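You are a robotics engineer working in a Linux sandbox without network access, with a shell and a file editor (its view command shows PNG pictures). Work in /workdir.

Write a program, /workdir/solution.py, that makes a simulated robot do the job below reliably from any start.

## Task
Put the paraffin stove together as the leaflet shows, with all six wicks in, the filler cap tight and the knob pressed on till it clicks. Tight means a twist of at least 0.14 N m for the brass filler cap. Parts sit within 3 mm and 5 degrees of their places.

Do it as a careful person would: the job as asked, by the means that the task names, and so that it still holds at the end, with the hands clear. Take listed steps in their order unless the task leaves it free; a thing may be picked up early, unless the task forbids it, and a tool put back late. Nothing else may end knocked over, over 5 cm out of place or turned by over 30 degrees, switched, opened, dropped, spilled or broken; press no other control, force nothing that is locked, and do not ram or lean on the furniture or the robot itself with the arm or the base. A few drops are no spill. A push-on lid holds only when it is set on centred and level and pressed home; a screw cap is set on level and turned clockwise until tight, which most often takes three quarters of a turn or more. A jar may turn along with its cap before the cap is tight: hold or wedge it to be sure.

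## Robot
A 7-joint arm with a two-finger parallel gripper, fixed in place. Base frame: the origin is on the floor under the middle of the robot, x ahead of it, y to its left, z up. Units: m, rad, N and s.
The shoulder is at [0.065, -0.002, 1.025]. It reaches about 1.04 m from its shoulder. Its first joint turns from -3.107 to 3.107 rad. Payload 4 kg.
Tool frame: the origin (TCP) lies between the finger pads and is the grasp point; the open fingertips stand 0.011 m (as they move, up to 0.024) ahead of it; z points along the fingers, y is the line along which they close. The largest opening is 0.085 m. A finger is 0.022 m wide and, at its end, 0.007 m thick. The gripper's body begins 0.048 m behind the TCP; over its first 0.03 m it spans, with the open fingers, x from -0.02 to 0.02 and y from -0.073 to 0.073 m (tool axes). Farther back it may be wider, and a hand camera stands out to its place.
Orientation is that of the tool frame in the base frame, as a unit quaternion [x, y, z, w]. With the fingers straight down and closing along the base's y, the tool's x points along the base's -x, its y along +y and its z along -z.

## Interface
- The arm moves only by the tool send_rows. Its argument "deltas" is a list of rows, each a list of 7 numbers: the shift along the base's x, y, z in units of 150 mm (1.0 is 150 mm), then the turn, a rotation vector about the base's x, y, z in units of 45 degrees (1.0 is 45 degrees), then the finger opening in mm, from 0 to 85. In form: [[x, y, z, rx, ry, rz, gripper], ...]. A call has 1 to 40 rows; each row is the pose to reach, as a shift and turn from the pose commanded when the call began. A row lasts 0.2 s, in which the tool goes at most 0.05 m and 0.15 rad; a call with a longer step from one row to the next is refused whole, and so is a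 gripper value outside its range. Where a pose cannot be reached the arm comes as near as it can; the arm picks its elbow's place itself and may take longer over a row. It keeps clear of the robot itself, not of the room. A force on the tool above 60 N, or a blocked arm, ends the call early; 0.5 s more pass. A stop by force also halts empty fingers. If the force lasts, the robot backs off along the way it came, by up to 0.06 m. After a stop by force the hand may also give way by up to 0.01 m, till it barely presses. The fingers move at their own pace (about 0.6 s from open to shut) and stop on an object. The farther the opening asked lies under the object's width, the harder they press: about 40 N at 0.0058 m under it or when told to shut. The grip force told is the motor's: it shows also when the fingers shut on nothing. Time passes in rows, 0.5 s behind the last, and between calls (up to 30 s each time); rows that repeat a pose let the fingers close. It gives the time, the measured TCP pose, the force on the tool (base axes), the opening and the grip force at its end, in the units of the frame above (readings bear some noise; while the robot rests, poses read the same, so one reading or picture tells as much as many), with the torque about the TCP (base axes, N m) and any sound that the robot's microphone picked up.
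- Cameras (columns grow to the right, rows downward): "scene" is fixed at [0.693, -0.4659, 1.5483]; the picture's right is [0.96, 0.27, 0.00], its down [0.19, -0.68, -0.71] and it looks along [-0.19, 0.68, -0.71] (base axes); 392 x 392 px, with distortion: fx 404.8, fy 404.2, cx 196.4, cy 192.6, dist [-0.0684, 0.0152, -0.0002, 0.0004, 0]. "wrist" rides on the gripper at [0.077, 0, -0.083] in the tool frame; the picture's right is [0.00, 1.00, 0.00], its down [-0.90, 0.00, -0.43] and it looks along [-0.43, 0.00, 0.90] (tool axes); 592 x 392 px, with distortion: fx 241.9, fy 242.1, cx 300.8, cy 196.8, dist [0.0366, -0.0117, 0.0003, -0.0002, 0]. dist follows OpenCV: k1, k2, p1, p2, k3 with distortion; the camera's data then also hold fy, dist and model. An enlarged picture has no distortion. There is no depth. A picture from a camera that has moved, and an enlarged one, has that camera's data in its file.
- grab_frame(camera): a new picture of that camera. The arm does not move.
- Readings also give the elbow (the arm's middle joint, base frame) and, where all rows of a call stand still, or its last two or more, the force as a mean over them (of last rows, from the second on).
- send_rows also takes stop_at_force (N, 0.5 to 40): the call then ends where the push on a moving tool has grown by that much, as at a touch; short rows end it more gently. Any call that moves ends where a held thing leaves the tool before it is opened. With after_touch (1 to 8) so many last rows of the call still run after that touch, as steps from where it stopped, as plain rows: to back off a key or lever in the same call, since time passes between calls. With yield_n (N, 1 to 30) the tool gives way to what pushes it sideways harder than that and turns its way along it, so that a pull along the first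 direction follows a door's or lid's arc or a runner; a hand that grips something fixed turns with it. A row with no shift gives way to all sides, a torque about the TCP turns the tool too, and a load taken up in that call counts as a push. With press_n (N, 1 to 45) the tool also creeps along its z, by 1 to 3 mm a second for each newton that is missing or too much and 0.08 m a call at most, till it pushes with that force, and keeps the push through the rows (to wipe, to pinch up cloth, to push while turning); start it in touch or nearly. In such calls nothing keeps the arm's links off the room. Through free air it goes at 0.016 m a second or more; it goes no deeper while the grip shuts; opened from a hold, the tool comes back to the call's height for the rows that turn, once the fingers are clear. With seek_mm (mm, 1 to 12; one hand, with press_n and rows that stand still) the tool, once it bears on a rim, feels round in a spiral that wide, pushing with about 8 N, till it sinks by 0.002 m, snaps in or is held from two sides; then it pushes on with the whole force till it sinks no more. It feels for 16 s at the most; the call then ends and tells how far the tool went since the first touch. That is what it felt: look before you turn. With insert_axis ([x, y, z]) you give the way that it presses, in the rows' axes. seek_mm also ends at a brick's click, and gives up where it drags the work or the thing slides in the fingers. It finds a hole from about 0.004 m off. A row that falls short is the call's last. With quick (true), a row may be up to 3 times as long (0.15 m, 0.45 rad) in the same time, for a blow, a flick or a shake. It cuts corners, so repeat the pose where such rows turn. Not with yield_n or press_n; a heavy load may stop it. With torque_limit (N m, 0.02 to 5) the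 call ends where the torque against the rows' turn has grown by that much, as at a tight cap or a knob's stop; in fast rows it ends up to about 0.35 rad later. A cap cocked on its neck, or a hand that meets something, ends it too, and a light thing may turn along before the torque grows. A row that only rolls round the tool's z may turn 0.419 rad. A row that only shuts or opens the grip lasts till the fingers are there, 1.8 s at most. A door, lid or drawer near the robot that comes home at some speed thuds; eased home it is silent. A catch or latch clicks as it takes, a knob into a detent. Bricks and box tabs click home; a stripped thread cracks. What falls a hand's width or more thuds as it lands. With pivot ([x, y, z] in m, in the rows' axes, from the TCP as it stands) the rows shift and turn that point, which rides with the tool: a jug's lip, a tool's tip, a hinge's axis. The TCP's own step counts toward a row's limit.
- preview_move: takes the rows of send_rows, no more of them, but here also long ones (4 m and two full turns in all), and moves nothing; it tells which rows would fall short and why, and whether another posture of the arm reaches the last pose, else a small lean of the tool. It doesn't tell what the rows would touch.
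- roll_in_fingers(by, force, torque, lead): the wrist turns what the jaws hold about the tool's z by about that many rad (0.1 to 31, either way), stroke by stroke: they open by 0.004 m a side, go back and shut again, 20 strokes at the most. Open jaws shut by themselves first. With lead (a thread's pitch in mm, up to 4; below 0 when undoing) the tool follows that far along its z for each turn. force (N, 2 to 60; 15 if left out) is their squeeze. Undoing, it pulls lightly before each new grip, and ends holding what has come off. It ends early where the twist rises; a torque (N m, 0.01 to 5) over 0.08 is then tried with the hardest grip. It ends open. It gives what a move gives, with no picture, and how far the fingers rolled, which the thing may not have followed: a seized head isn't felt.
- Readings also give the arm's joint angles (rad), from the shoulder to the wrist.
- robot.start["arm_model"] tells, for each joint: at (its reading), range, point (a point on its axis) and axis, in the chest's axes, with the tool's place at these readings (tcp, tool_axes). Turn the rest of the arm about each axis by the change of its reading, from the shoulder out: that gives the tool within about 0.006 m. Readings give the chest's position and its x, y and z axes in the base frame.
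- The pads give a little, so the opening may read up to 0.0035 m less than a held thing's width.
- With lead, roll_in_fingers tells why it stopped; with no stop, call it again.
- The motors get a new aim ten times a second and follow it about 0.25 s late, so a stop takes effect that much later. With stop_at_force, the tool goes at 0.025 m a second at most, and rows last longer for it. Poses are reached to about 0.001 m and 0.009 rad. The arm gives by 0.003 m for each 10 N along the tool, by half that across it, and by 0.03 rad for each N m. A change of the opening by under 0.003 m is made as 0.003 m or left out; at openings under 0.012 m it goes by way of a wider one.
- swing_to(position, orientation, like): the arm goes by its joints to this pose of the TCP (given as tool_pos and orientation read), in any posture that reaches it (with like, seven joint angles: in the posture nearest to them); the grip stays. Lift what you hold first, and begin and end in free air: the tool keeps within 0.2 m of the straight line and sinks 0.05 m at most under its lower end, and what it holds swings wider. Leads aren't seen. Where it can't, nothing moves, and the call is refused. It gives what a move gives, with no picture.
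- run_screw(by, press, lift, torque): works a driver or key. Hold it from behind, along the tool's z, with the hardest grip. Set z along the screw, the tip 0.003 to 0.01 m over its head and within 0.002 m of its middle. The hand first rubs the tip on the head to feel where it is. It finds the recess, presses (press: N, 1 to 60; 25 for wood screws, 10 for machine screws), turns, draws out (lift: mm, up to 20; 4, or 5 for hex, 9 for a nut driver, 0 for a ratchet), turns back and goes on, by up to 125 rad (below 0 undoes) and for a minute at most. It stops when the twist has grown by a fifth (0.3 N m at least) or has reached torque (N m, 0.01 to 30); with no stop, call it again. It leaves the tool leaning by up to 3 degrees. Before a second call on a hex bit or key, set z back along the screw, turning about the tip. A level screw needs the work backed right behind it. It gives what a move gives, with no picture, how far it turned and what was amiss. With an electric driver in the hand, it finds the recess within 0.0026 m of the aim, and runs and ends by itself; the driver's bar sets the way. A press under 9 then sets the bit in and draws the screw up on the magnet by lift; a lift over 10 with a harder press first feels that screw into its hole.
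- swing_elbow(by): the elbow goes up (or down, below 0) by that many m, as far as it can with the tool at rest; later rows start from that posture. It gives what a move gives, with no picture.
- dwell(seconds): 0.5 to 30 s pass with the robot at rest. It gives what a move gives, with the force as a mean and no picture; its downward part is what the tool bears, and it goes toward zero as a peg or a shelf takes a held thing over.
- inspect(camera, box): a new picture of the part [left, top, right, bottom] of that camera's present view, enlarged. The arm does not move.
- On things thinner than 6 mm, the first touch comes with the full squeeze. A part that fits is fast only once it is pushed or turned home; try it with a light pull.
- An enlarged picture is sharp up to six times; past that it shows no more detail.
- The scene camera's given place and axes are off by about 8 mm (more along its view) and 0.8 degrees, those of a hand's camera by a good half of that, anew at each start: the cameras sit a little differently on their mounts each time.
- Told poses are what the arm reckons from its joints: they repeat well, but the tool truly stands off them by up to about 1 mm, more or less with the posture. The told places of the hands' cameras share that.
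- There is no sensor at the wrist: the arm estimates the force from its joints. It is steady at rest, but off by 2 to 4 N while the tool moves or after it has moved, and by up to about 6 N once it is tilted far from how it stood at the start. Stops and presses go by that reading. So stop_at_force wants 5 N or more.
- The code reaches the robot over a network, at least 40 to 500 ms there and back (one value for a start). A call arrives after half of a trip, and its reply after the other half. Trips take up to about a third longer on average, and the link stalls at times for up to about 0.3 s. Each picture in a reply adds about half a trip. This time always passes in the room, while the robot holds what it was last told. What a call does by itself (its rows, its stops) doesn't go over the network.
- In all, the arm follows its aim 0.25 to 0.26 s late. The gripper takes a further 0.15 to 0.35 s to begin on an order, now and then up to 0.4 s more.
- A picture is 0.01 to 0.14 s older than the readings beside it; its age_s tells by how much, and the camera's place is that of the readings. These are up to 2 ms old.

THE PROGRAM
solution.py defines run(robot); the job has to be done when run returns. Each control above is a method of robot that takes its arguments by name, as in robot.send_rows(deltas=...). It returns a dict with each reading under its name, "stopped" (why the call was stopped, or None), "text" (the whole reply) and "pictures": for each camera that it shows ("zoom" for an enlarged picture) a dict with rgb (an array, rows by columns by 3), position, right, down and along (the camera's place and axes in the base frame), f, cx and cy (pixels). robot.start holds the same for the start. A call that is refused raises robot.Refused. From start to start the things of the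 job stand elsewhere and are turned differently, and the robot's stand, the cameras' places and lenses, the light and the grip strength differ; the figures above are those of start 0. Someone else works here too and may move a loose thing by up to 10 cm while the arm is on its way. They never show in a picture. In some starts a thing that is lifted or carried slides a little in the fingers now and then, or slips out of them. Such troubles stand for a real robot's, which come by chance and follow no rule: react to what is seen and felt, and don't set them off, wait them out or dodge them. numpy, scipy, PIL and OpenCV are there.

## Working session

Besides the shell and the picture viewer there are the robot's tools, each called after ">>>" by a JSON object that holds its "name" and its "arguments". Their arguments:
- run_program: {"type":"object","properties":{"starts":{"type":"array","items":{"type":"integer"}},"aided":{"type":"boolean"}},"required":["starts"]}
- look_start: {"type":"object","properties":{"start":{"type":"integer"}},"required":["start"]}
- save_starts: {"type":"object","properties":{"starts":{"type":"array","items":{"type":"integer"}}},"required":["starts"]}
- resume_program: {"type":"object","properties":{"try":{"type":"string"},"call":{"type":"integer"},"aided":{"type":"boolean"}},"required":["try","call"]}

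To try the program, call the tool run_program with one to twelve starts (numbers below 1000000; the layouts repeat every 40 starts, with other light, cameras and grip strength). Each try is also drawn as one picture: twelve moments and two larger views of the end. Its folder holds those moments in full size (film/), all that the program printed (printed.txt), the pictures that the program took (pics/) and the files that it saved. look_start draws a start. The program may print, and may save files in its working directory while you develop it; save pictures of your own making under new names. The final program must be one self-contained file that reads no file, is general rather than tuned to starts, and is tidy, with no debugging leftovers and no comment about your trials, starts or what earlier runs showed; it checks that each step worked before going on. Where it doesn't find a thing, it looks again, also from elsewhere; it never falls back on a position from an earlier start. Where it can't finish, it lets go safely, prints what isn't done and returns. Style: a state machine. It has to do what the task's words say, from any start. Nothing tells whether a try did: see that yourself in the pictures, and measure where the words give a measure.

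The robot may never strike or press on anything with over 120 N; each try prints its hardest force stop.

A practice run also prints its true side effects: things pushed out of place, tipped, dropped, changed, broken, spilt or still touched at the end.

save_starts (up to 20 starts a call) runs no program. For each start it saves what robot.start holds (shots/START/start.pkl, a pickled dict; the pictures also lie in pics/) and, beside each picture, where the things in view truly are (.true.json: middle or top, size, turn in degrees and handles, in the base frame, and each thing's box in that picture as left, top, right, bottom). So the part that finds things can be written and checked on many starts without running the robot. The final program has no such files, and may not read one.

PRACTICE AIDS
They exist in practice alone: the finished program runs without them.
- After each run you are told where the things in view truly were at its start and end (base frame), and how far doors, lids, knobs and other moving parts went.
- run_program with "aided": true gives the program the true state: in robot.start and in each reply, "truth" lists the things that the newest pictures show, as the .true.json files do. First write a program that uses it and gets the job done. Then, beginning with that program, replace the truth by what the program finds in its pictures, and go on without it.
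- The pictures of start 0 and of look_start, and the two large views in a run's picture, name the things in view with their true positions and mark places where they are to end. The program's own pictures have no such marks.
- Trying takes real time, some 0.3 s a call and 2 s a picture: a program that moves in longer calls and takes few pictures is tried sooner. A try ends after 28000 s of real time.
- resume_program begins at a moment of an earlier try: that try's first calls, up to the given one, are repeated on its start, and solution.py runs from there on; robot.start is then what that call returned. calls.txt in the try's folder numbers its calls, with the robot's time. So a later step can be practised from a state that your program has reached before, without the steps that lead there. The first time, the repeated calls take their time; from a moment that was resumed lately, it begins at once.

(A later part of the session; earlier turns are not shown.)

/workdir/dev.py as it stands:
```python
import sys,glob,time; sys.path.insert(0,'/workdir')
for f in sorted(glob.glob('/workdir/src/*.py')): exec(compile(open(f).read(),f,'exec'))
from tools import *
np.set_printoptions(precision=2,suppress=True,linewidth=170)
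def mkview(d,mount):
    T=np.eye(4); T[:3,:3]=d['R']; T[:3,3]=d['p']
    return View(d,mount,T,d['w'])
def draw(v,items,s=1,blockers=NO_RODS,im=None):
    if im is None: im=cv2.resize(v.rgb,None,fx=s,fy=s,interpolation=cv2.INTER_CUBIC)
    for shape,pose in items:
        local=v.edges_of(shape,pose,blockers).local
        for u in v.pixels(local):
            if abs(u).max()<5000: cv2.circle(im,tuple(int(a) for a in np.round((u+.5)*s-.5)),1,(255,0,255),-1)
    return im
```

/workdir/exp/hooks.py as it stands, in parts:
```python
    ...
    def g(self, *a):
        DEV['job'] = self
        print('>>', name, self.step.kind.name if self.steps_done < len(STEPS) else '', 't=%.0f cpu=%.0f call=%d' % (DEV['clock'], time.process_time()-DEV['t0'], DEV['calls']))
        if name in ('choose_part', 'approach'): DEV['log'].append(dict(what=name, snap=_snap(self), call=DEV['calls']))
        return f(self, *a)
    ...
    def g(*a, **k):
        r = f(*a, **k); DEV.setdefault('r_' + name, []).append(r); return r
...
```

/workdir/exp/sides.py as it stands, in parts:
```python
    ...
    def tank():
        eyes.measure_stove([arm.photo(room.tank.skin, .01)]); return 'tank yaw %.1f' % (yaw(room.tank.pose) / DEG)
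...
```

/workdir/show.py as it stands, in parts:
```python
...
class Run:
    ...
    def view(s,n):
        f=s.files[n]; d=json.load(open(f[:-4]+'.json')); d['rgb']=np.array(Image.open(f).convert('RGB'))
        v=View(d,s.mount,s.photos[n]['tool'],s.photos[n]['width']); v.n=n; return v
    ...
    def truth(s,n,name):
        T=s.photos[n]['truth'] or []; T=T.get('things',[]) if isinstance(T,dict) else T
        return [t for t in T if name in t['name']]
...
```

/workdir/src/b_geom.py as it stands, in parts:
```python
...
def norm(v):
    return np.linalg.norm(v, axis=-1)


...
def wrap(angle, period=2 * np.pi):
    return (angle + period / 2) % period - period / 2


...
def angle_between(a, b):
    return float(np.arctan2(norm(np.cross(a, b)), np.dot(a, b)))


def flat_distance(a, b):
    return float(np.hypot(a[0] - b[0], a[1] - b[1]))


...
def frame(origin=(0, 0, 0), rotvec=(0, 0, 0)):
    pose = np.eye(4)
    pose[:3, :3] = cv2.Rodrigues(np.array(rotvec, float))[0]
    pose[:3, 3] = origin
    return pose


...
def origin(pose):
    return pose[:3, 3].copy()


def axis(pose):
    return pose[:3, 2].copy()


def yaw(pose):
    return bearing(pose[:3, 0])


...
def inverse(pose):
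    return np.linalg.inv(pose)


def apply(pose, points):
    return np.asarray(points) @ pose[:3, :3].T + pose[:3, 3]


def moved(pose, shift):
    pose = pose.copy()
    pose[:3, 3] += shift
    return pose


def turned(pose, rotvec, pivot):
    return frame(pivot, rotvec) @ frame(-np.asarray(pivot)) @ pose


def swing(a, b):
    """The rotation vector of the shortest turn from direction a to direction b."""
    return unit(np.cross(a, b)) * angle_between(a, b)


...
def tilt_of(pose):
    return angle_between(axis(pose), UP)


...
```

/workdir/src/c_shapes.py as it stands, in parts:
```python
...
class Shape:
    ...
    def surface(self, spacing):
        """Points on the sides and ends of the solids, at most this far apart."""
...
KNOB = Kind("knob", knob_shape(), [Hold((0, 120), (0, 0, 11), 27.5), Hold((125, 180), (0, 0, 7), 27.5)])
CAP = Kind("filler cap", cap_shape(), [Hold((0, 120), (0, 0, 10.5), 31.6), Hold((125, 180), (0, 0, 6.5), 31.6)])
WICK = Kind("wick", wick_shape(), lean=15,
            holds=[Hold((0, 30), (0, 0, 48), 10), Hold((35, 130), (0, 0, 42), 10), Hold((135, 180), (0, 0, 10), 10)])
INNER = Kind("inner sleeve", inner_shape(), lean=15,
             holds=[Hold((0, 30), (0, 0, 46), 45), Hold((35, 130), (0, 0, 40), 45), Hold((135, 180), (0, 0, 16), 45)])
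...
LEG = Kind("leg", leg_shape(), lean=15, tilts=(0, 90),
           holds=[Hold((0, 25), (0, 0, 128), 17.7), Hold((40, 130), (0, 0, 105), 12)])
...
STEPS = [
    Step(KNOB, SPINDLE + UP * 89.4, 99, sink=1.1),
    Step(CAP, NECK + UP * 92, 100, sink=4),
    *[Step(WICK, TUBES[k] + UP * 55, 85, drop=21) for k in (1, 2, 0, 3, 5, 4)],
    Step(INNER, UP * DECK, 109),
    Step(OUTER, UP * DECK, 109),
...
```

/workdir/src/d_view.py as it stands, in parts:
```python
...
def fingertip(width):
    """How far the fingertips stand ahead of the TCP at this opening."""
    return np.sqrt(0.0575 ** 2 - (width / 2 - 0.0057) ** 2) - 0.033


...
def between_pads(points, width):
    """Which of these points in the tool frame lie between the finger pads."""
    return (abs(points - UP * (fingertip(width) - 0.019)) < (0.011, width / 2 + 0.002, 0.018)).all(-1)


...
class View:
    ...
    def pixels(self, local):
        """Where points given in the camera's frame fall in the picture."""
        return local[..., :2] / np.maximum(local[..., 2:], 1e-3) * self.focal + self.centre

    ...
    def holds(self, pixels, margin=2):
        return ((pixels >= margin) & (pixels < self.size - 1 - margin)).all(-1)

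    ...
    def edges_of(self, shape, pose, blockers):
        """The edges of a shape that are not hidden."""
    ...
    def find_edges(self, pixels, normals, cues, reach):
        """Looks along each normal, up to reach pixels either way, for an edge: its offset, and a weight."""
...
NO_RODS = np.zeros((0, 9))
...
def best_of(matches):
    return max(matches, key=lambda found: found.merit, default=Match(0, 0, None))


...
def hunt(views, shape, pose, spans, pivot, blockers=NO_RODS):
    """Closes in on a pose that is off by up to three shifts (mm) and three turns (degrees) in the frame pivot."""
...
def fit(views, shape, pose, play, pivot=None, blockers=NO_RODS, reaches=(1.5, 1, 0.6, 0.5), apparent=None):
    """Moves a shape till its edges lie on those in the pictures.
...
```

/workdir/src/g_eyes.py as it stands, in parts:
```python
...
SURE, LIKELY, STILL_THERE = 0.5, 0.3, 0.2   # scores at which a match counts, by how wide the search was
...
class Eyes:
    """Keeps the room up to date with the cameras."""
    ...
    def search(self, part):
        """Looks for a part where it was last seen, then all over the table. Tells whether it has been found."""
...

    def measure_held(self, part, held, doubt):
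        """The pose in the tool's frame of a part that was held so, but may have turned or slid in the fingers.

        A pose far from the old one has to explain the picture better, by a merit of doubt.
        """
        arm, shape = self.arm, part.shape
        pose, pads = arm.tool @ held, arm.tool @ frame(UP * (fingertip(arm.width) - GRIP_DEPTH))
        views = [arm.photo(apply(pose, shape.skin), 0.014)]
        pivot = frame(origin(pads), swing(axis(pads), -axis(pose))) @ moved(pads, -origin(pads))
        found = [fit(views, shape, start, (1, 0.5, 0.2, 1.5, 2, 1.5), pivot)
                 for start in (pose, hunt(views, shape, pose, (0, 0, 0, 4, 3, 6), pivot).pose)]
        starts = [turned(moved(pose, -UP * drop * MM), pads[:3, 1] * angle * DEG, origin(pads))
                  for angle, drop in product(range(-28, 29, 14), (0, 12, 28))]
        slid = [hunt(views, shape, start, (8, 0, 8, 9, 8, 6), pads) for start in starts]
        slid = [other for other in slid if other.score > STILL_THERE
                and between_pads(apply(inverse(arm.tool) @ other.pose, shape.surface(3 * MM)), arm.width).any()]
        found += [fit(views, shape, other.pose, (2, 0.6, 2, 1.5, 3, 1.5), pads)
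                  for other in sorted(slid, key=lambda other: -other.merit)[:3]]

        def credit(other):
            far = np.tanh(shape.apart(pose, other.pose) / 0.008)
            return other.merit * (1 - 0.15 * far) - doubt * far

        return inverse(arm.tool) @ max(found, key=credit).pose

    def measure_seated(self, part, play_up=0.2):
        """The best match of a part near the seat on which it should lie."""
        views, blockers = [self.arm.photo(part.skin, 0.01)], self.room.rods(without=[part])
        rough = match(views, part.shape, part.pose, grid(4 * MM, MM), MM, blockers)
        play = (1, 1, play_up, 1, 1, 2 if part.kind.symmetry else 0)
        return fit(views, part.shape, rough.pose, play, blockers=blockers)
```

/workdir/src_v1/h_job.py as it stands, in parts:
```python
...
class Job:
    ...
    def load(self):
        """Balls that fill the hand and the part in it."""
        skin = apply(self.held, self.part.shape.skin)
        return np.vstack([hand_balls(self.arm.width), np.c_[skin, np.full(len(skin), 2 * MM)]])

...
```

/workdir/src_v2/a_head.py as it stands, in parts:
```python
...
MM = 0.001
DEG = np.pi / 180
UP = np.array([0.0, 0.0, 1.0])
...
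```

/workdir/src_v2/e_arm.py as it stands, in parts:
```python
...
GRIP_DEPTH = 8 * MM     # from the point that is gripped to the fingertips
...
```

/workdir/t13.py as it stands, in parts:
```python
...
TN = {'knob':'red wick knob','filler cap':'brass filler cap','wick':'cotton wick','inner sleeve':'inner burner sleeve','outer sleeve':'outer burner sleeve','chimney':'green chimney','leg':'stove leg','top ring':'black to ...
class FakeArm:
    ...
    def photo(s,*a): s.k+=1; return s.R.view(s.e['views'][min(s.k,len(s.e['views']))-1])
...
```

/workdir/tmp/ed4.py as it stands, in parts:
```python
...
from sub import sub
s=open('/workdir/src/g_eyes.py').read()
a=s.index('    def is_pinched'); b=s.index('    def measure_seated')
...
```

View /workdir/tmp/show.png

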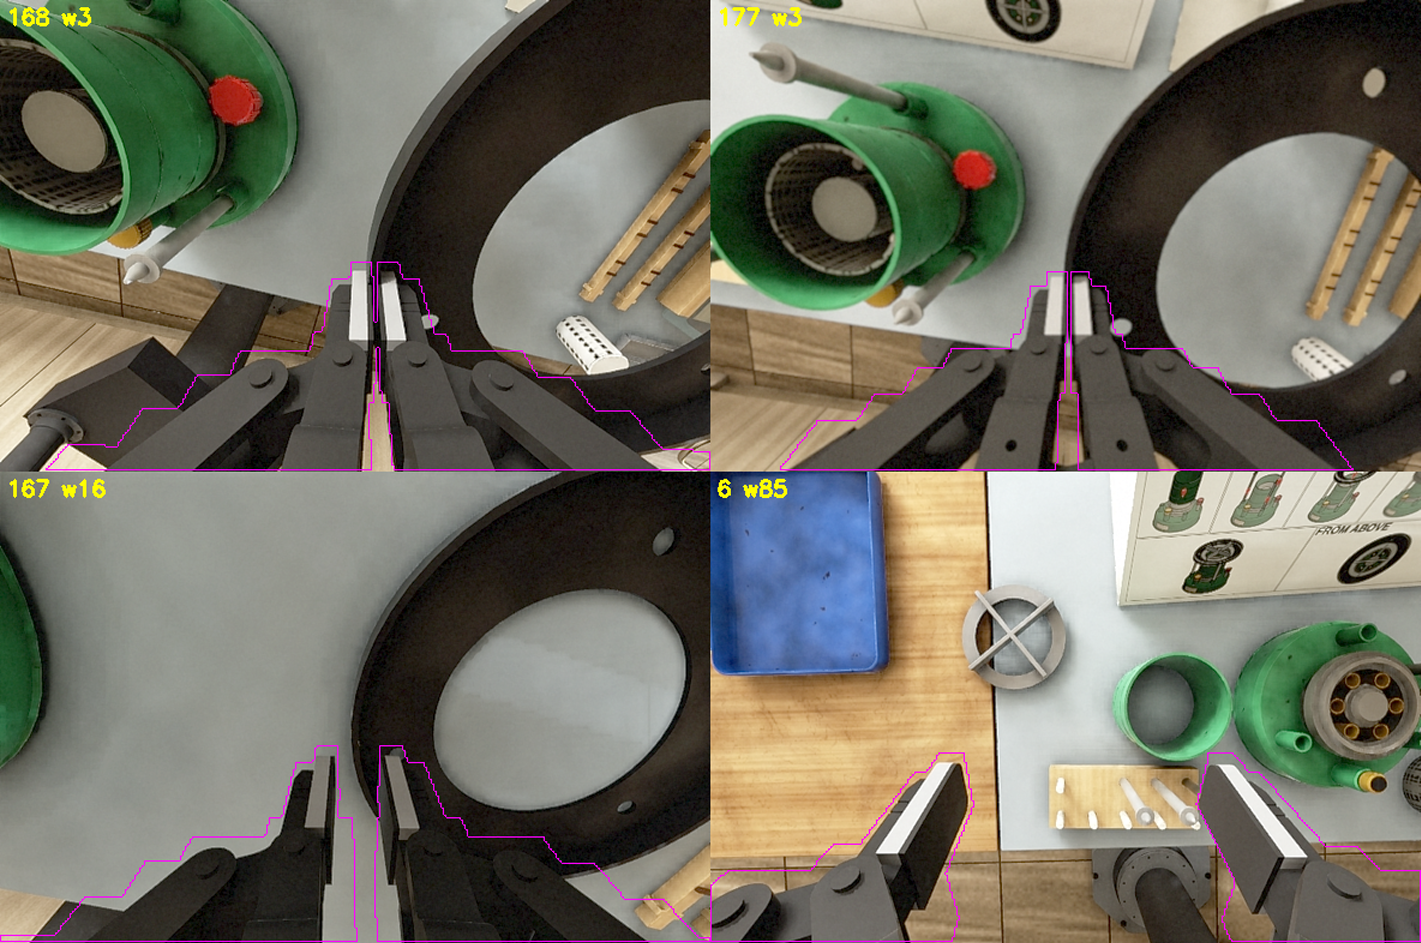

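```bash
cd /workdir; python - <<'E'
import re
s=open('src/g_eyes.py').read()
a=s.index('    def measure_held'); b=s.index('    def measure_seated')
s=s[:a]+'''    def measure_held(self, part, gripped, doubt):
        """The pose in the tool's frame of a part that was gripped so, and whether it has slid in the fingers since.

        A slide counts where it explains the picture clearly better, and at least by a merit of doubt.
        """
        arm, shape = self.arm, part.shape
        pose, pads = arm.tool @ gripped, arm.tool @ frame(UP * (fingertip(arm.width) - GRIP_DEPTH))
        views = [arm.photo(apply(pose, shape.skin), 0.014)]
        pivot = frame(origin(pads), swing(axis(pads), -axis(pose))) @ moved(pads, -origin(pads))
        steady, rocked = (fit(views, shape, start, (0.7, 0.4, 0.2, 1.5, 2, 1.5), pivot)
                          for start in (pose, hunt(views, shape, pose, (0, 0, 0, 4, 3, 6), pivot).pose))
        steady = rocked if rocked.merit > 1.15 * steady.merit + 1 else steady
        starts = [turned(moved(pose, -UP * drop * MM), pads[:3, 1] * angle * DEG, origin(pads))
                  for angle, drop in product(range(-28, 29, 14), (0, 12, 28))]
        slid = [hunt(views, shape, start, (8, 0, 8, 9, 8, 6), pads) for start in starts]
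        slid = [other for other in slid if other.score > STILL_THERE
                and between_pads(apply(inverse(arm.tool) @ other.pose, shape.surface(3 * MM)), arm.width).any()]
        slid = best_of(fit(views, shape, other.pose, (2, 0.6, 2, 1.5, 3, 1.5), pads)
                       for other in sorted(slid, key=lambda other: -other.merit)[:3])
        self.dbg = (steady, rocked, slid)
        has_slid = slid.merit > 1.2 * steady.merit + doubt and slid.score > steady.score + 0.1
        return inverse(arm.tool) @ (slid if has_slid else steady).pose, has_slid

'''+s[b:]
open('src/g_eyes.py','w').write(s)
E
cat > t19.py <<'E'
"""t19.py out regex perturb runs: replays measure_held with the grip's prior"""
from t13 import *
rng=np.random.default_rng(0); OUT=[]
for run in sys.argv[4:]:
    R=Run(run); prior=None; cnt=0
    for e in R.log:
        if e['what']=='approach': prior=None
        if e['what']!='measure_held': continue
        room,part=R.room(e['snap'])
        if prior is None: prior=e['args'][0]; cnt=0
        cnt+=1
        if not re.search(sys.argv[2],part.kind.name) or cnt>5: continue
        n=e['views'][0]; t=R.truth(n,TN[part.kind.name]); tool=e['snap']['tool']
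        if not t: continue
        low=(tool@prior)[2,3]-room.table<(STEPS[e['snap']['done']].entry+10)*MM and flat_distance(origin(tool@prior),room.tank.middle)<.1
        E=Eyes(FakeArm(R,e),room); res,sl=E.measure_held(part,prior,5); dbg=E.dbg
        c=apply(tool@res,part.shape.middle); t=min(t,key=lambda t:norm(t['centre']-c))
        tk=R.truth(n,'stove tank'); off=(np.array(tk[0]['centre'])-room.tank.middle) if tk else 0
        def err(m): return None if m.pose is None else dict(e=((np.array(t['centre'])-off-apply(m.pose,part.shape.middle))@tool[:3,:3])*1e3,yaw=wrap(t['yaw']-yaw(m.pose)/DEG,part.kind.symmetry/DEG or 1e-3),tilt=tilt_of(m.pose)/DEG-t['tilt'],score=m.score,merit=m.merit)
        row=dict(run=run,n=n,kind=part.kind.name,low=low,cnt=cnt,slid=sl,c=[err(m) for m in dbg],pert=[])
        if cnt<=3:
          for k in range(int(sys.argv[3])):
            d=rng.uniform(2,15)*MM; a=rng.uniform(-14,14)*DEG; pads=tool@frame(UP*(fingertip(e['snap']['width'])-GRIP_DEPTH))
            p=inverse(tool)@turned(moved(tool@prior,UP*d),pads[:3,1]*a,origin(pads))
            E=Eyes(FakeArm(R,e),room); r2,s2=E.measure_held(part,p,5)
            row['pert'].append(dict(d=d/MM,a=a/DEG,c=[dict(score=m.score,merit=m.merit,foot=None if m.pose is None else (origin(m.pose)-origin(tool@res))/MM,ang=None if m.pose is None else angle_between(axis(m.pose),axis(tool@res))/DEG) for m in E.dbg]))
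        OUT.append(row)
pickle.dump(OUT,open(sys.argv[1],'wb'))
E
cat > t20.py <<'E'
import pickle,sys,numpy as np,collections
np.set_printoptions(precision=1,suppress=True,linewidth=200)
D=pickle.load(open('tmp/p1.pkl','rb'))+pickle.load(open('tmp/p2.pkl','rb'))
E=collections.defaultdict(list)
for r in D:
    s,k,l=r['c']; u=l if r['slid'] else s
    E[r['kind']].append([*u['e'],u['yaw'],u['tilt']])
    big=l and (l['merit']>1.15*s['merit']+2)
    if r['slid'] or big or abs(u['e']).max()>2 or abs(u['tilt'])>2 or abs(u['yaw'])>1.6: print(r['run'][-6:],r['n'],r['kind'],'low'*int(r['low']),'SLID'*int(r['slid']),*['%.2f/%.0f %s y%.1f t%.1f |'%(m['score'],m['merit'],m['e'],m['yaw'],m['tilt']) for m in (s,l) if m])
for k,v in E.items(): v=np.array(v); print(k,len(v),'mean',v.mean(0).round(2),'sd',v.std(0).round(2))
E
time (python t19.py tmp/p1.pkl . 1 020_start0 020_start1 & python t19.py tmp/p2.pkl . 1 020_start2 020_start3; wait); python t20.py
```

```text
start0 43 wick   0.35/10 [ 0.  -0.5 -0.3] y-0.0 t-0.7 | 0.50/15 [ 1.3 -0.3 -4.7] y0.0 t6.6 |
start0 44 wick   0.40/12 [ 0.2 -0.7 -0.1] y-0.0 t-0.8 | 0.51/15 [  6.5  -0.4 -12.8] y0.0 t5.9 |
start0 54 wick   0.42/12 [-0.5 -1.9 -0.3] y-0.0 t-0.9 | 0.58/19 [ 4.5 -1.4 -8.1] y0.0 t1.1 |
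start0 84 wick   0.47/14 [ 0.8 -0.5 -0.1] y-0.0 t0.7 | 0.60/20 [ 5.7 -0.2 -7.5] y0.0 t2.8 |
start0 115 outer sleeve  SLID 0.48/40 [ 0.7 -0.9 -0.7] y0.0 t-0.6 | 0.65/60 [ 0.4 -0.5 -0.3] y-0.0 t-0.1 |
start0 124 chimney   0.64/65 [ 1.  -1.2 -0.9] y0.0 t0.5 | 0.74/77 [ 0.7 -0.7 -0.6] y0.0 t0.4 |
start0 125 chimney  SLID 0.49/47 [ 0.5 -0.2  1.4] y-0.0 t1.2 | 0.76/78 [ 0.4 -0.4  0.1] y0.0 t0.3 |
start0 128 chimney  SLID 0.48/45 [ 0.7 -0.8  1.1] y0.0 t0.7 | 0.78/83 [ 1.  -0.9  0.1] y0.0 t0.1 |
start0 129 chimney  SLID 0.48/46 [ 0.1 -0.6  0.7] y0.0 t1.6 | 0.71/74 [ 0.3 -1.4 -0.9] y-0.0 t-0.7 |
start0 132 chimney low SLID 0.42/39 [ 0.1 -1.1  0.7] y-0.0 t1.9 | 0.64/64 [ 0.2 -1.1 -0.4] y0.0 t0.3 |
start0 193 top ring   0.53/29 [-0.2 -0.9 -0.8] y0.7 t0.7 | 0.63/36 [-0.2 -1.  -1.1] y-0.2 t0.6 |
start0 213 top ring   0.52/31 [-0.3 -0.6 -0.7] y0.7 t1.0 | 0.62/38 [-0.2 -0.8 -0.7] y-0.6 t0.9 |
start1 168 top ring   0.53/21 [ 1.9  0.7 -1.8] y0.2 t1.8 | 0.66/29 [ 2.2  1.  -1.5] y0.4 t0.5 |
start1 169 top ring   0.55/22 [ 1.8 -0.1 -1.8] y0.4 t1.5 | 0.65/28 [ 2.2  0.1 -1.8] y0.5 t0.5 |
start1 170 top ring  SLID 0.39/14 [ 1.5 -0.8 -0.8] y0.9 t1.7 | 0.58/25 [ 1.6 -0.5 -1.2] y1.2 t1.0 |
start1 173 top ring low  0.49/19 [ 0.7 -0.9 -1.4] y0.4 t1.1 | 0.62/27 [ 1.7 -0.6 -2.3] y0.8 t0.6 |
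start1 176 top ring low  0.47/18 [ 0.8 -1.7 -1.2] y0.5 t1.7 | 0.60/26 [ 1.9 -1.3 -1.5] y0.4 t0.7 |
start2 31 filler cap   0.59/18 [0.9 0.4 0.3] y0.0 t-0.6 | 0.70/24 [ 1.9  0.  -1.6] y-0.0 t3.9 |
start2 44 wick   0.60/17 [-0.9 -1.1 -0.1] y-0.0 t0.5 | 0.69/22 [ 2.3 -1.2 -5.3] y0.0 t0.7 |
start2 83 wick   0.45/13 [-0.8 -0.4 -0. ] y0.0 t-0.4 | 0.60/20 [ 4.5 -0.6 -8.4] y0.0 t1.7 |
start2 148 leg  SLID 0.48/21 [-0.2 -1.3  0.5] y0.0 t0.2 | 0.64/32 [ 0.  -1.9 -8. ] y0.0 t3.7 |
start2 161 leg low SLID 0.52/24 [-0.4 -0.7  0.3] y0.0 t0.7 | 0.72/37 [ 0.4 -0.9 -3.8] y0.0 t1.6 |
start2 168 leg  SLID 0.56/26 [ 0.5 -0.4 -0.3] y-0.0 t0.3 | 0.74/37 [ 1.1 -0.8 -1. ] y0.0 t0.2 |
start3 31 filler cap   0.63/19 [-0.1  2.1 -0.4] y-0.0 t0.2 | 0.76/24 [ 0.2  1.5 -1.2] y0.0 t4.4 |
start3 32 filler cap   0.61/18 [0.3 0.3 0.5] y0.0 t1.0 | 0.69/23 [-0.4 -0.2  0.2] y-0.0 t1.2 |
start3 93 wick   0.48/14 [ 0.8 -0.5 -0.5] y0.0 t-0.6 | 0.59/19 [ 2.4 -0.7 -3.1] y0.0 t-0.2 |
start3 123 chimney   0.61/62 [ 0.2  1.1 -1.2] y0.0 t0.1 | 0.69/73 [ 0.1  1.2 -1.5] y0.0 t-0.4 |
start3 184 top ring  SLID 0.22/10 [-0.7  1.6  4.3] y2.0 t-0.5 | 0.64/45 [-0.1  0.2 -0.3] y-0.2 t-0.3 |
start3 187 top ring  SLID 0.25/12 [-0.1  1.2  4.4] y2.0 t-0.4 | 0.67/48 [ 0.3  0.1 -0.5] y-0.5 t-0.5 |
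start3 188 top ring  SLID 0.24/11 [-1.3  1.1  7.6] y3.4 t2.4 | 0.70/50 [-0.3  0.2 -1.6] y0.5 t0.3 |
filler cap 12 mean [ 0.6  0.2  0.1  0.  -0.1] sd [0.6 0.9 0.5 0.  0.6]
wick 73 mean [-0.1 -0.4 -0.2  0.  -0. ] sd [0.5 0.6 0.5 0.  0.6]
inner sleeve 12 mean [ 0.1 -0.3  0.1 -0.   0.4] sd [0.6 0.5 0.3 0.  0.3]
outer sleeve 12 mean [ 0.4 -0.2 -0.1 -0.   0.1] sd [0.7 0.6 0.5 0.  0.3]
chimney 14 mean [ 0.1 -0.3 -0.5  0.   0.2] sd [0.6 0.7 0.5 0.  0.3]
leg 37 mean [ 0.1 -0.6 -0.2 -0.   0.2] sd [0.6 0.8 1.5 0.  0.7]
top ring 45 mean [-0.1 -0.1 -0.5  0.3  0.4] sd [0.8 0.6 0.5 0.5 0.6]
pan support 21 mean [-0.1  0.2 -0.1  0.2  0.5] sd [0.6 0.5 0.5 0.5 0.8]
real	2m52.664s
user	5m39.136s
sys	0m4.255s
```

```bash
cd /workdir; cp tmp/p1.pkl tmp/q1.pkl; cp tmp/p2.pkl tmp/q2.pkl; grep -H "measure_held" runs/01[6-9]*/printed.txt | python -c "
import sys,re,numpy as np
for l in sys.stdin:
    m=re.search(r'T-e \[(.*?)\]',l); c=re.search(r'change \[(.*?)\]',l)
    if m and c:
        e=np.array(m[1].split(),float)+np.array(c[1].split(),float)
        if abs(e).max()>5: print(l[5:200].strip())
" | head -40; ls runs/019_start6 runs/018_start0
```

```text
runs/018_start0:
calls.txt
film
film.png
fits.pkl
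pics
printed.txt
solution.py

runs/019_start6:
calls.txt
film
film.png
fits.pkl
photos.pkl
pics
printed.txt
solution.py
```

```bash
cd /workdir; cat > t21.py <<'E'
"""mean edge offsets (mm, outward) per edge group in the in-hand views"""
from t13 import *
import collections
G=collections.defaultdict(list)
for run in ['020_start0','020_start1','020_start2','020_start3']:
    R=Run(run); prior=None
    for e in R.log:
        if e['what']=='approach': prior=None
        if e['what']!='measure_held': continue
        room,part=R.room(e['snap'])
        if prior is not None or part.kind not in (WICK,LEG,CAP,KNOB,INNER): continue
        prior=e['args'][0]; v=R.view(e['views'][0]); tool=e['snap']['tool']; pads=tool@frame(UP*(fingertip(e['snap']['width'])-GRIP_DEPTH))
        p=fit([v],part.shape,tool@prior,(.7,.4,.2,1.5,2,1.5),pads).pose
        ed=v.edges_of(part.shape,p,NO_RODS); px=v.pixels(ed.local); ok=v.holds(px); ps=np.median(ed.local[:,2])/v.focal
        o,s=v.find_edges(px,ed.normals,ed.cues,1.2*MM/ps)
        own=apply(inverse(p),origin(v.camera))
        for P,oo,ss,k in zip(ed.points,o,s,ok):
            if k: G[part.kind.name,round(norm(P[:2])*1e3,2),round(P[2]*1e3/ (1 if round(norm(P[:2])*1e3,2) not in (4.95,5.95,23,16,14.2) else 10))].append((oo*ps*1e3,ss,P[:2]@own[:2]/norm(own[:2])/norm(P[:2])))
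for k in sorted(G):
    a=np.array(G[k]); g=a[a[:,1]>.3]
    def f(b): return '%5.2f sd %.2f n %3d'%(np.median(b[:,0]),b[:,0].std(),len(b)) if len(b) else '       -        '
    print(k,len(a),'found %.2f'%(len(g)/len(a)),'near',f(g[g[:,2]>.5]),'| side',f(g[abs(g[:,2])<=.5]),'| far',f(g[g[:,2]<-.5]))
E
python t21.py
```

```text
('filler cap', np.float64(15.8), 0) 56 found 0.98 near  0.09 sd 0.25 n  41 | side -0.19 sd 0.41 n  14 | far        -        
('filler cap', np.float64(16.0), 0) 9 found 1.00 near        -         | side -0.37 sd 0.32 n   9 | far        -        
('filler cap', np.float64(16.0), 1) 16 found 0.75 near        -         | side  0.10 sd 0.59 n  12 | far        -        
('filler cap', np.float64(16.0), 2) 92 found 0.93 near  0.05 sd 0.40 n  42 | side -0.21 sd 0.62 n  11 | far -0.01 sd 0.36 n  33
('inner sleeve', np.float64(21.9), 60) 120 found 0.93 near  0.00 sd 0.38 n  46 | side  0.01 sd 0.44 n  23 | far -0.28 sd 0.35 n  43
('inner sleeve', np.float64(22.9), 0) 61 found 1.00 near  0.02 sd 0.31 n  50 | side -0.04 sd 0.25 n  11 | far        -        
('inner sleeve', np.float64(23.0), 0) 8 found 1.00 near -0.13 sd 0.05 n   2 | side -0.09 sd 0.04 n   6 | far        -        
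('inner sleeve', np.float64(23.0), 1) 16 found 1.00 near -0.08 sd 0.07 n   4 | side -0.13 sd 0.19 n  12 | far        -        
('inner sleeve', np.float64(23.0), 2) 16 found 1.00 near -0.16 sd 0.08 n   4 | side -0.21 sd 0.11 n  12 | far        -        
('inner sleeve', np.float64(23.0), 3) 8 found 1.00 near -0.19 sd 0.18 n   2 | side -0.18 sd 0.14 n   6 | far        -        
('inner sleeve', np.float64(23.0), 4) 16 found 1.00 near -0.24 sd 0.03 n   4 | side -0.19 sd 0.17 n  12 | far        -        
('inner sleeve', np.float64(23.0), 5) 16 found 1.00 near -0.13 sd 0.28 n   4 | side -0.47 sd 0.40 n  12 | far        -        
('inner sleeve', np.float64(23.0), 6) 114 found 1.00 near  0.28 sd 0.33 n  52 | side -0.65 sd 0.54 n  17 | far  0.13 sd 0.24 n  45
('knob', np.float64(13.9), 0) 39 found 0.95 near  0.04 sd 0.39 n  30 | side  0.12 sd 0.50 n   7 | far        -        
('knob', np.float64(13.9), 16) 88 found 0.84 near  0.08 sd 0.59 n  31 | side -0.48 sd 0.59 n  16 | far -0.01 sd 0.46 n  27
('knob', np.float64(14.2), 0) 6 found 0.67 near        -         | side  0.44 sd 0.63 n   4 | far        -        
('knob', np.float64(14.2), 1) 9 found 1.00 near        -         | side -0.44 sd 0.82 n   9 | far        -        
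('knob', np.float64(14.2), 2) 3 found 0.67 near        -         | side -0.66 sd 0.21 n   2 | far        -        
('leg', np.float64(1.0), 147) 144 found 0.99 near  0.01 sd 0.35 n  48 | side  0.05 sd 0.52 n  47 | far -0.04 sd 0.33 n  48
('leg', np.float64(4.1), 135) 116 found 0.97 near  0.03 sd 0.36 n  64 | side -0.06 sd 0.47 n  49 | far        -        
('leg', np.float64(5.95), 0) 24 found 1.00 near        -         | side -0.01 sd 0.16 n  24 | far        -        
('leg', np.float64(5.95), 1) 24 found 1.00 near        -         | side  0.01 sd 0.19 n  24 | far        -        
('leg', np.float64(5.95), 2) 48 found 1.00 near        -         | side  0.01 sd 0.18 n  48 | far        -        
('leg', np.float64(5.95), 3) 48 found 1.00 near        -         | side  0.02 sd 0.18 n  48 | far        -        
('leg', np.float64(5.95), 4) 48 found 1.00 near        -         | side  0.01 sd 0.15 n  48 | far        -        
('leg', np.float64(5.95), 5) 48 found 1.00 near        -         | side  0.00 sd 0.19 n  48 | far        -        
('leg', np.float64(5.95), 6) 24 found 1.00 near        -         | side  0.01 sd 0.30 n  24 | far        -        
('leg', np.float64(5.95), 7) 48 found 1.00 near        -         | side -0.00 sd 0.23 n  48 | far        -        
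('leg', np.float64(5.95), 8) 48 found 1.00 near        -         | side -0.01 sd 0.22 n  48 | far        -        
('leg', np.float64(5.95), 9) 48 found 1.00 near        -         | side -0.02 sd 0.21 n  48 | far        -        
('leg', np.float64(5.95), 10) 46 found 1.00 near        -         | side -0.01 sd 0.29 n  46 | far        -        
('leg', np.float64(5.95), 11) 38 found 1.00 near        -         | side -0.03 sd 0.35 n  38 | far        -        
('leg', np.float64(6.0), 2) 122 found 1.00 near  0.00 sd 0.14 n  76 | side -0.02 sd 0.17 n  46 | far        -        
('leg', np.float64(8.9), 135) 201 found 0.98 near  0.08 sd 0.34 n  91 | side -0.11 sd 0.56 n  28 | far -0.07 sd 0.32 n  77
('wick', np.float64(4.0), 54) 382 found 0.99 near  0.06 sd 0.44 n 122 | side  0.14 sd 0.60 n 138 | far -0.10 sd 0.40 n 120
('wick', np.float64(4.95), 0) 40 found 1.00 near        -         | side  0.01 sd 0.10 n  40 | far        -        
('wick', np.float64(4.95), 1) 117 found 1.00 near        -         | side -0.26 sd 0.31 n 117 | far        -        
('wick', np.float64(4.95), 2) 298 found 1.00 near -0.01 sd 0.09 n 133 | side -0.13 sd 0.32 n 165 | far        -        
('wick', np.float64(4.95), 3) 39 found 1.00 near        -         | side -0.30 sd 0.39 n  39 | far        -        
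('wick', np.float64(4.95), 4) 14 found 1.00 near        -         | side -0.45 sd 0.56 n  14 | far        -        
('wick', np.float64(5.0), 4) 213 found 1.00 near  0.02 sd 0.04 n 134 | side  0.00 sd 0.10 n  79 | far        -        
```

```bash
cd /workdir; grep -H -i "held\|slid" runs/019_start6/printed.txt | head -5 | cut -c1-220; grep -H -i "held" runs/01[6-9]*/printed.txt | python -c "
import sys,re,numpy as np
for l in sys.stdin:
    vs=re.findall(r'\[([-\d\. ]+)\]',l)
    try: vs=[np.array(v.split(),float) for v in vs]
    except: continue
    if any(len(v)==3 and 4<abs(v).max()<60 for v in vs) and '!!' not in l: print(l[5:230].strip())
" | head -40
```

```text
017_start0/printed.txt:     HELD prior: true-est [ 0.4 -0.4 -0.1] tilt 1 yaw 5.0 ft [0.846, 0.9] w 9.9 | post: true-est [-0.5  1.7 14.5] ti
017_start0/printed.txt:     HELD prior: true-est [-0.2  0.4 15. ] tilt 4 yaw 6.0 ft [0.845, 0.9] w 9.9 | post: true-est [-0.5  0.8 15.1] ti
017_start0/printed.txt:     HELD prior: true-est [-0.3  1.1 15.5] tilt 4 yaw 6.0 ft [0.845, 0.9] w 9.9 | post: true-est [-0.5  0.8 15.5] ti
017_start0/printed.txt:     HELD prior: true-est [-0.8  1.4 14.7] tilt 4 yaw 6.0 ft [0.845, 0.9] w 9.9 | post: true-est [-0.4  1.3 14.8] ti
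017_start0/printed.txt:     HELD prior: true-est [-0.3  1.4 15. ] tilt 4 yaw 6.0 ft [0.845, 0.9] w 9.9 | post: true-est [-0.3  1.4 15. ] ti
017_start0/printed.txt:     HELD prior: true-est [ 0.5 -0.3  0.8] tilt 1 yaw -52.0 ft [0.831, 0.885] w 9.9 | post: true-est [ 1.3  0.8 13. ] ti
017_start0/printed.txt:     HELD prior: true-est [ 1.1  0.1 13. ] tilt 5 yaw -52.0 ft [0.842, 0.897] w 9.9 | post: true-est [ 0.8  0.2 12.7] ti
017_start0/printed.txt:     HELD prior: true-est [ 0.7 -0.3 12.5] tilt 4 yaw -51.0 ft [0.843, 0.897] w 9.9 | post: true-est [ 1.2  0.3 12.4] ti
017_start0/printed.txt:     HELD prior: true-est [ 0.4  0.2 12.5] tilt 4 yaw -51.0 ft [0.842, 0.896] w 9.9 | post: true-est [ 0.3  0.3 12.4] ti
017_start0/printed.txt:     HELD prior: true-est [ 1.1 -0.1 12.1] tilt 3 yaw -51.0 ft [0.842, 0.897] w 9.9 | post: true-est [ 1.   0.3 11.9] ti
017_start0/printed.txt:     HELD prior: true-est [ -4.6  -5.1 -13.3] tilt 11 yaw -42.0 ft [0.846, 0.913] w 44.7 | post: true-est [ 1.3 -0.   2.4] ti
017_start0/printed.txt:     HELD prior: true-est [0.5 1.  0.7] tilt 0 yaw -15.0 ft [0.83, 0.977] w 17.1 | post: true-est [0.7 1.1 6.9] tilt
017_start0/printed.txt:     HELD prior: true-est [-0.1  1.4  6.3] tilt 0 yaw -15.0 ft [0.837, 0.984] w 17.1 | post: true-est [0.2 1.  5.7] tilt
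017_start2/printed.txt:     HELD prior: true-est [-1.   1.  -0.5] tilt 1 yaw -51.0 ft [0.846, 0.9] w 10.0 | post: true-est [-1.1  2.6 13.8] ti
017_start2/printed.txt:     HELD prior: true-est [-0.9  1.6 14.1] tilt 6 yaw -51.0 ft [0.843, 0.898] w 10.0 | post: true-est [-1.   1.6 14. ] ti
017_start2/printed.txt:     HELD prior: true-est [-1.   0.2  3.5] tilt 3 yaw -5.0 ft [0.832, 0.887] w 10.0 | post: true-est [-2.5  3.  18.8] ti
017_start2/printed.txt:     HELD prior: true-est [-2.6  3.  18.1] tilt 4 yaw -5.0 ft [0.849, 0.903] w 10.0 | post: true-est [-2.6  2.8 17.8] ti
017_start2/printed.txt:     HELD prior: true-est [-1.1 -0.5 -0.1] tilt 1 yaw -20.0 ft [0.846, 0.9] w 10.0 | post: true-est [-1.2  0.8  4.3] ti
017_start2/printed.txt:     HELD prior: true-est [-1.3  1.3  4.6] tilt 3 yaw -20.0 ft [0.834, 0.889] w 10.0 | post: true-est [-1.3  1.9 16.4] ti
017_start2/printed.txt:     HELD prior: true-est [-2.3 -1.6 15.1] tilt 16 yaw -20.0 ft [0.846, 0.901] w 10.0 | post: true-est [-2.6 -1.4 20.5] ti
017_start2/printed.txt:     HELD prior: true-est [-2.6 -1.4 20.9] tilt 16 yaw -20.0 ft [0.851, 0.906] w 10.0 | post: true-est [-2.5 -1.5 21. ] ti
017_start2/printed.txt:     HELD prior: true-est [-0.8  1.  -0.3] tilt 2 yaw -111.0 ft [0.83, 0.885] w 10.0 | post: true-est [-0.3  1.  12.7] ti
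017_start2/printed.txt:     HELD prior: true-est [-4.   0.1 12.5] tilt 17 yaw -109.0 ft [0.843, 0.899] w 10.0 | post: true-est [-4.4  0.2 12.7] ti
017_start2/printed.txt:     HELD prior: true-est [-4.3  0.4 12.8] tilt 17 yaw -110.0 ft [0.843, 0.898] w 10.0 | post: true-est [19.2 13.  -5.1] ti
017_start2/printed.txt:     HELD prior: true-est [-3.7  0.9 28.9] tilt 16 yaw -110.0 ft [0.858, 0.914] w 10.0 | post: true-est [-4.1  0.6 28.9] ti
017_start2/printed.txt:     HELD prior: true-est [0.3 7.4 7.2] tilt 21 yaw -7.0 ft [0.845, 0.949] w 4.0 | post: true-est [-1.   2.2 -0.7] ti
017_start3/printed.txt:     HELD prior: true-est [-0.9 -1.2  0.7] tilt 1 yaw -84.0 ft [0.846, 0.9] w 10.0 | post: true-est [-0.7  1.1 15.1] ti
017_start3/printed.txt:     HELD prior: true-est [-0.6  0.3 15.3] tilt 6 yaw -84.0 ft [0.845, 0.9] w 10.0 | post: true-est [-0.1  2.  29.1] ti
017_start3/printed.txt:     HELD prior: true-est [-2.1 -2.3 29. ] tilt 16 yaw -83.0 ft [0.858, 0.913] w 10.0 | post: true-est [-2.3 -2.7 29. ] ti
017_start3/printed.txt:     HELD prior: true-est [ 0.3 -1.  -0.3] tilt 1 yaw 11.0 ft [0.828, 0.883] w 10.0 | post: true-est [-0.5 -0.5  4.2] ti
017_start3/printed.txt:     HELD prior: true-est [-0.9 -1.2  4.7] tilt 5 yaw 11.0 ft [0.834, 0.889] w 10.0 | post: true-est [-0.9 -1.5  4.9] ti
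017_start3/printed.txt:     HELD prior: true-est [-0.5 -0.1 -0.6] tilt 1 yaw -19.0 ft [0.845, 0.899] w 10.0 | post: true-est [-0.5  0.8  9.6] ti
017_start3/printed.txt:     HELD prior: true-est [-0.7 -1.   9.8] tilt 6 yaw -19.0 ft [0.84, 0.895] w 10.0 | post: true-est [-1.1 -0.6  9.8] ti
017_start3/printed.txt:     HELD prior: true-est [  0.8 -10.9  17.1] tilt 25 yaw -66.0 ft [0.863, 1.006] w 6.7 | post: true-est [ 3.  -9.3  4.2] ti
017_start9/printed.txt:     HELD prior: true-est [-0.1 -0.9  0.2] tilt 0 yaw -31.0 ft [0.846, 0.9] w 9.5 | post: true-est [ 0.1  0.5 11.9] ti
```

```bash
cd /workdir; cat > t22.py <<'E'
import pickle,sys,numpy as np,collections
np.set_printoptions(precision=1,suppress=True,linewidth=200)
D=pickle.load(open('tmp/p1.pkl','rb'))+pickle.load(open('tmp/p2.pkl','rb'))
E=collections.defaultdict(list)
for r in D:
    for p in r['pert']:
        s,k,l=p['c']; sl=l['merit']>1.2*s['merit']+5 and l['score']>s['score']+.1; u=l if sl else s
        lat=np.hypot(*u['foot'][:2]); E[r['kind']].append((sl,lat,abs(u['foot'][2]),u['ang']))
        if lat>2.5 and len(sys.argv)>1: print(r['run'][-6:],r['n'],r['kind'],'d %.0f a %.0f'%(p['d'],p['a']),'SLID'*int(sl),*['%.2f/%.0f %s %.1f|'%(m['score'],m['merit'],m['foot'],m['ang']) for m in (s,l) if m['ang'] is not None])
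for k,v in E.items(): v=np.array(v); print(k,len(v),'slid %.2f'%v[:,0].mean(),'lat',np.percentile(v[:,1],(50,80,100)),'z',np.percentile(v[:,2],(50,80,100)),'ang',np.percentile(v[:,3],(50,80,100)))
E
python t22.py 1 | cut -c1-170 | tail -50
```

```text
start0 43 wick d 10 a 6 SLID 0.18/3 [ 3.1  0.9 10. ] 5.6| 0.51/15 [-3.6 -0.9 -4.7] 7.5|
start0 44 wick d 9 a 12 SLID 0.15/2 [6.2 1.5 9.5] 10.5| 0.46/14 [ -5.9  -1.  -12.4] 7.1|
start0 54 wick d 13 a -13 SLID 0.12/0 [-6.1 -5.5 14.1] 13.5| 0.57/18 [-2.  -1.9 -8.9] 2.1|
start0 74 wick d 10 a -3 SLID 0.10/0 [-0.8 -0.8 10. ] 2.0| 0.57/20 [ -2.2  -2.5 -13.9] 2.2|
start0 84 wick d 11 a -3 SLID 0.08/-1 [-0.7 -1.  11. ] 2.5| 0.65/22 [-1.8 -2.7 -8.8] 3.2|
start0 94 wick d 8 a 11 SLID 0.17/2 [4.8 2.4 8.6] 7.4| 0.52/16 [ -2.2  -1.3 -10.8] 2.2|
start0 155 leg d 10 a 12 SLID 0.26/9 [24.6 -9.2 12.9] 12.7| 0.63/33 [ -2.1   1.7 -15. ] 2.3|
start1 162 leg d 6 a 14 SLID 0.21/6 [ 2.3 29.7 10. ] 14.1| 0.70/37 [-0.1  2.7 -1.7] 1.4|
start2 53 wick d 13 a -13 SLID 0.07/-1 [-2.7 -7.4 14.2] 13.0| 0.50/13 [-0.4 -2.6 -0.9] 7.5|
start2 63 wick d 6 a -2 SLID 0.27/6 [1.1 1.4 5.9] 2.4| 0.48/15 [ -2.1  -2.9 -14.2] 2.3|
start2 73 wick d 10 a -3 SLID 0.12/1 [-0.6 -0.9 10. ] 1.7| 0.56/18 [ -1.6  -2.1 -10.7] 2.3|
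start2 83 wick d 11 a -3 SLID 0.11/0 [-0.5 -1.1 11. ] 2.1| 0.58/21 [ -2.8  -3.8 -12.3] 4.4|
start2 93 wick d 8 a 11 SLID 0.15/2 [4.7 3.5 8.9] 9.6| 0.42/13 [ -1.9  -1.9 -10.6] 1.9|
start3 43 wick d 12 a 12 SLID 0.13/1 [ 7.1  1.5 13.2] 11.7| 0.53/17 [-2.4 -0.6 -9. ] 4.7|
start3 57 wick d 11 a -14 SLID 0.14/1 [-3.3 -7.2 12.4] 13.5| 0.77/25 [-0.8 -2.4 -8.6] 2.0|
start3 63 wick d 12 a 0 SLID 0.16/2 [ 1.2  0.  11.9] 2.2| 0.54/18 [ -1.4  -2.4 -13.2] 2.7|
start3 104 inner sleeve d 9 a 3 SLID 0.28/13 [1.4 2.3 9.2] 2.9| 0.75/50 [-3.6 -4.2  0.6] 7.6|
filler cap 12 slid 1.00 lat [0.9 1.2 1.3] z [0.5 1.7 4.4] ang [ 4.4  6.1 27.6]
wick 72 slid 0.97 lat [0.9 2.4 5.9] z [ 3.7  8.6 14.2] ang [1.  2.1 7.5]
inner sleeve 12 slid 1.00 lat [0.1 0.3 5.5] z [0.6 0.9 1.9] ang [0.4 0.7 7.6]
outer sleeve 12 slid 1.00 lat [0.2 0.2 0.3] z [0.2 0.3 2.3] ang [0.2 0.5 0.6]
chimney 12 slid 0.83 lat [0.4 0.6 2.5] z [0.2 0.6 1.4] ang [0.3 0.7 1.7]
leg 36 slid 0.97 lat [0.2 0.4 2.7] z [ 1.   2.3 15. ] ang [0.1 0.3 2.3]
top ring 29 slid 0.97 lat [0.4 0.6 1.4] z [0.4 0.8 2. ] ang [0.4 1.  2. ]
pan support 15 slid 1.00 lat [0.1 0.3 0.9] z [0.1 0.6 0.6] ang [0.4 0.9 2. ]
```

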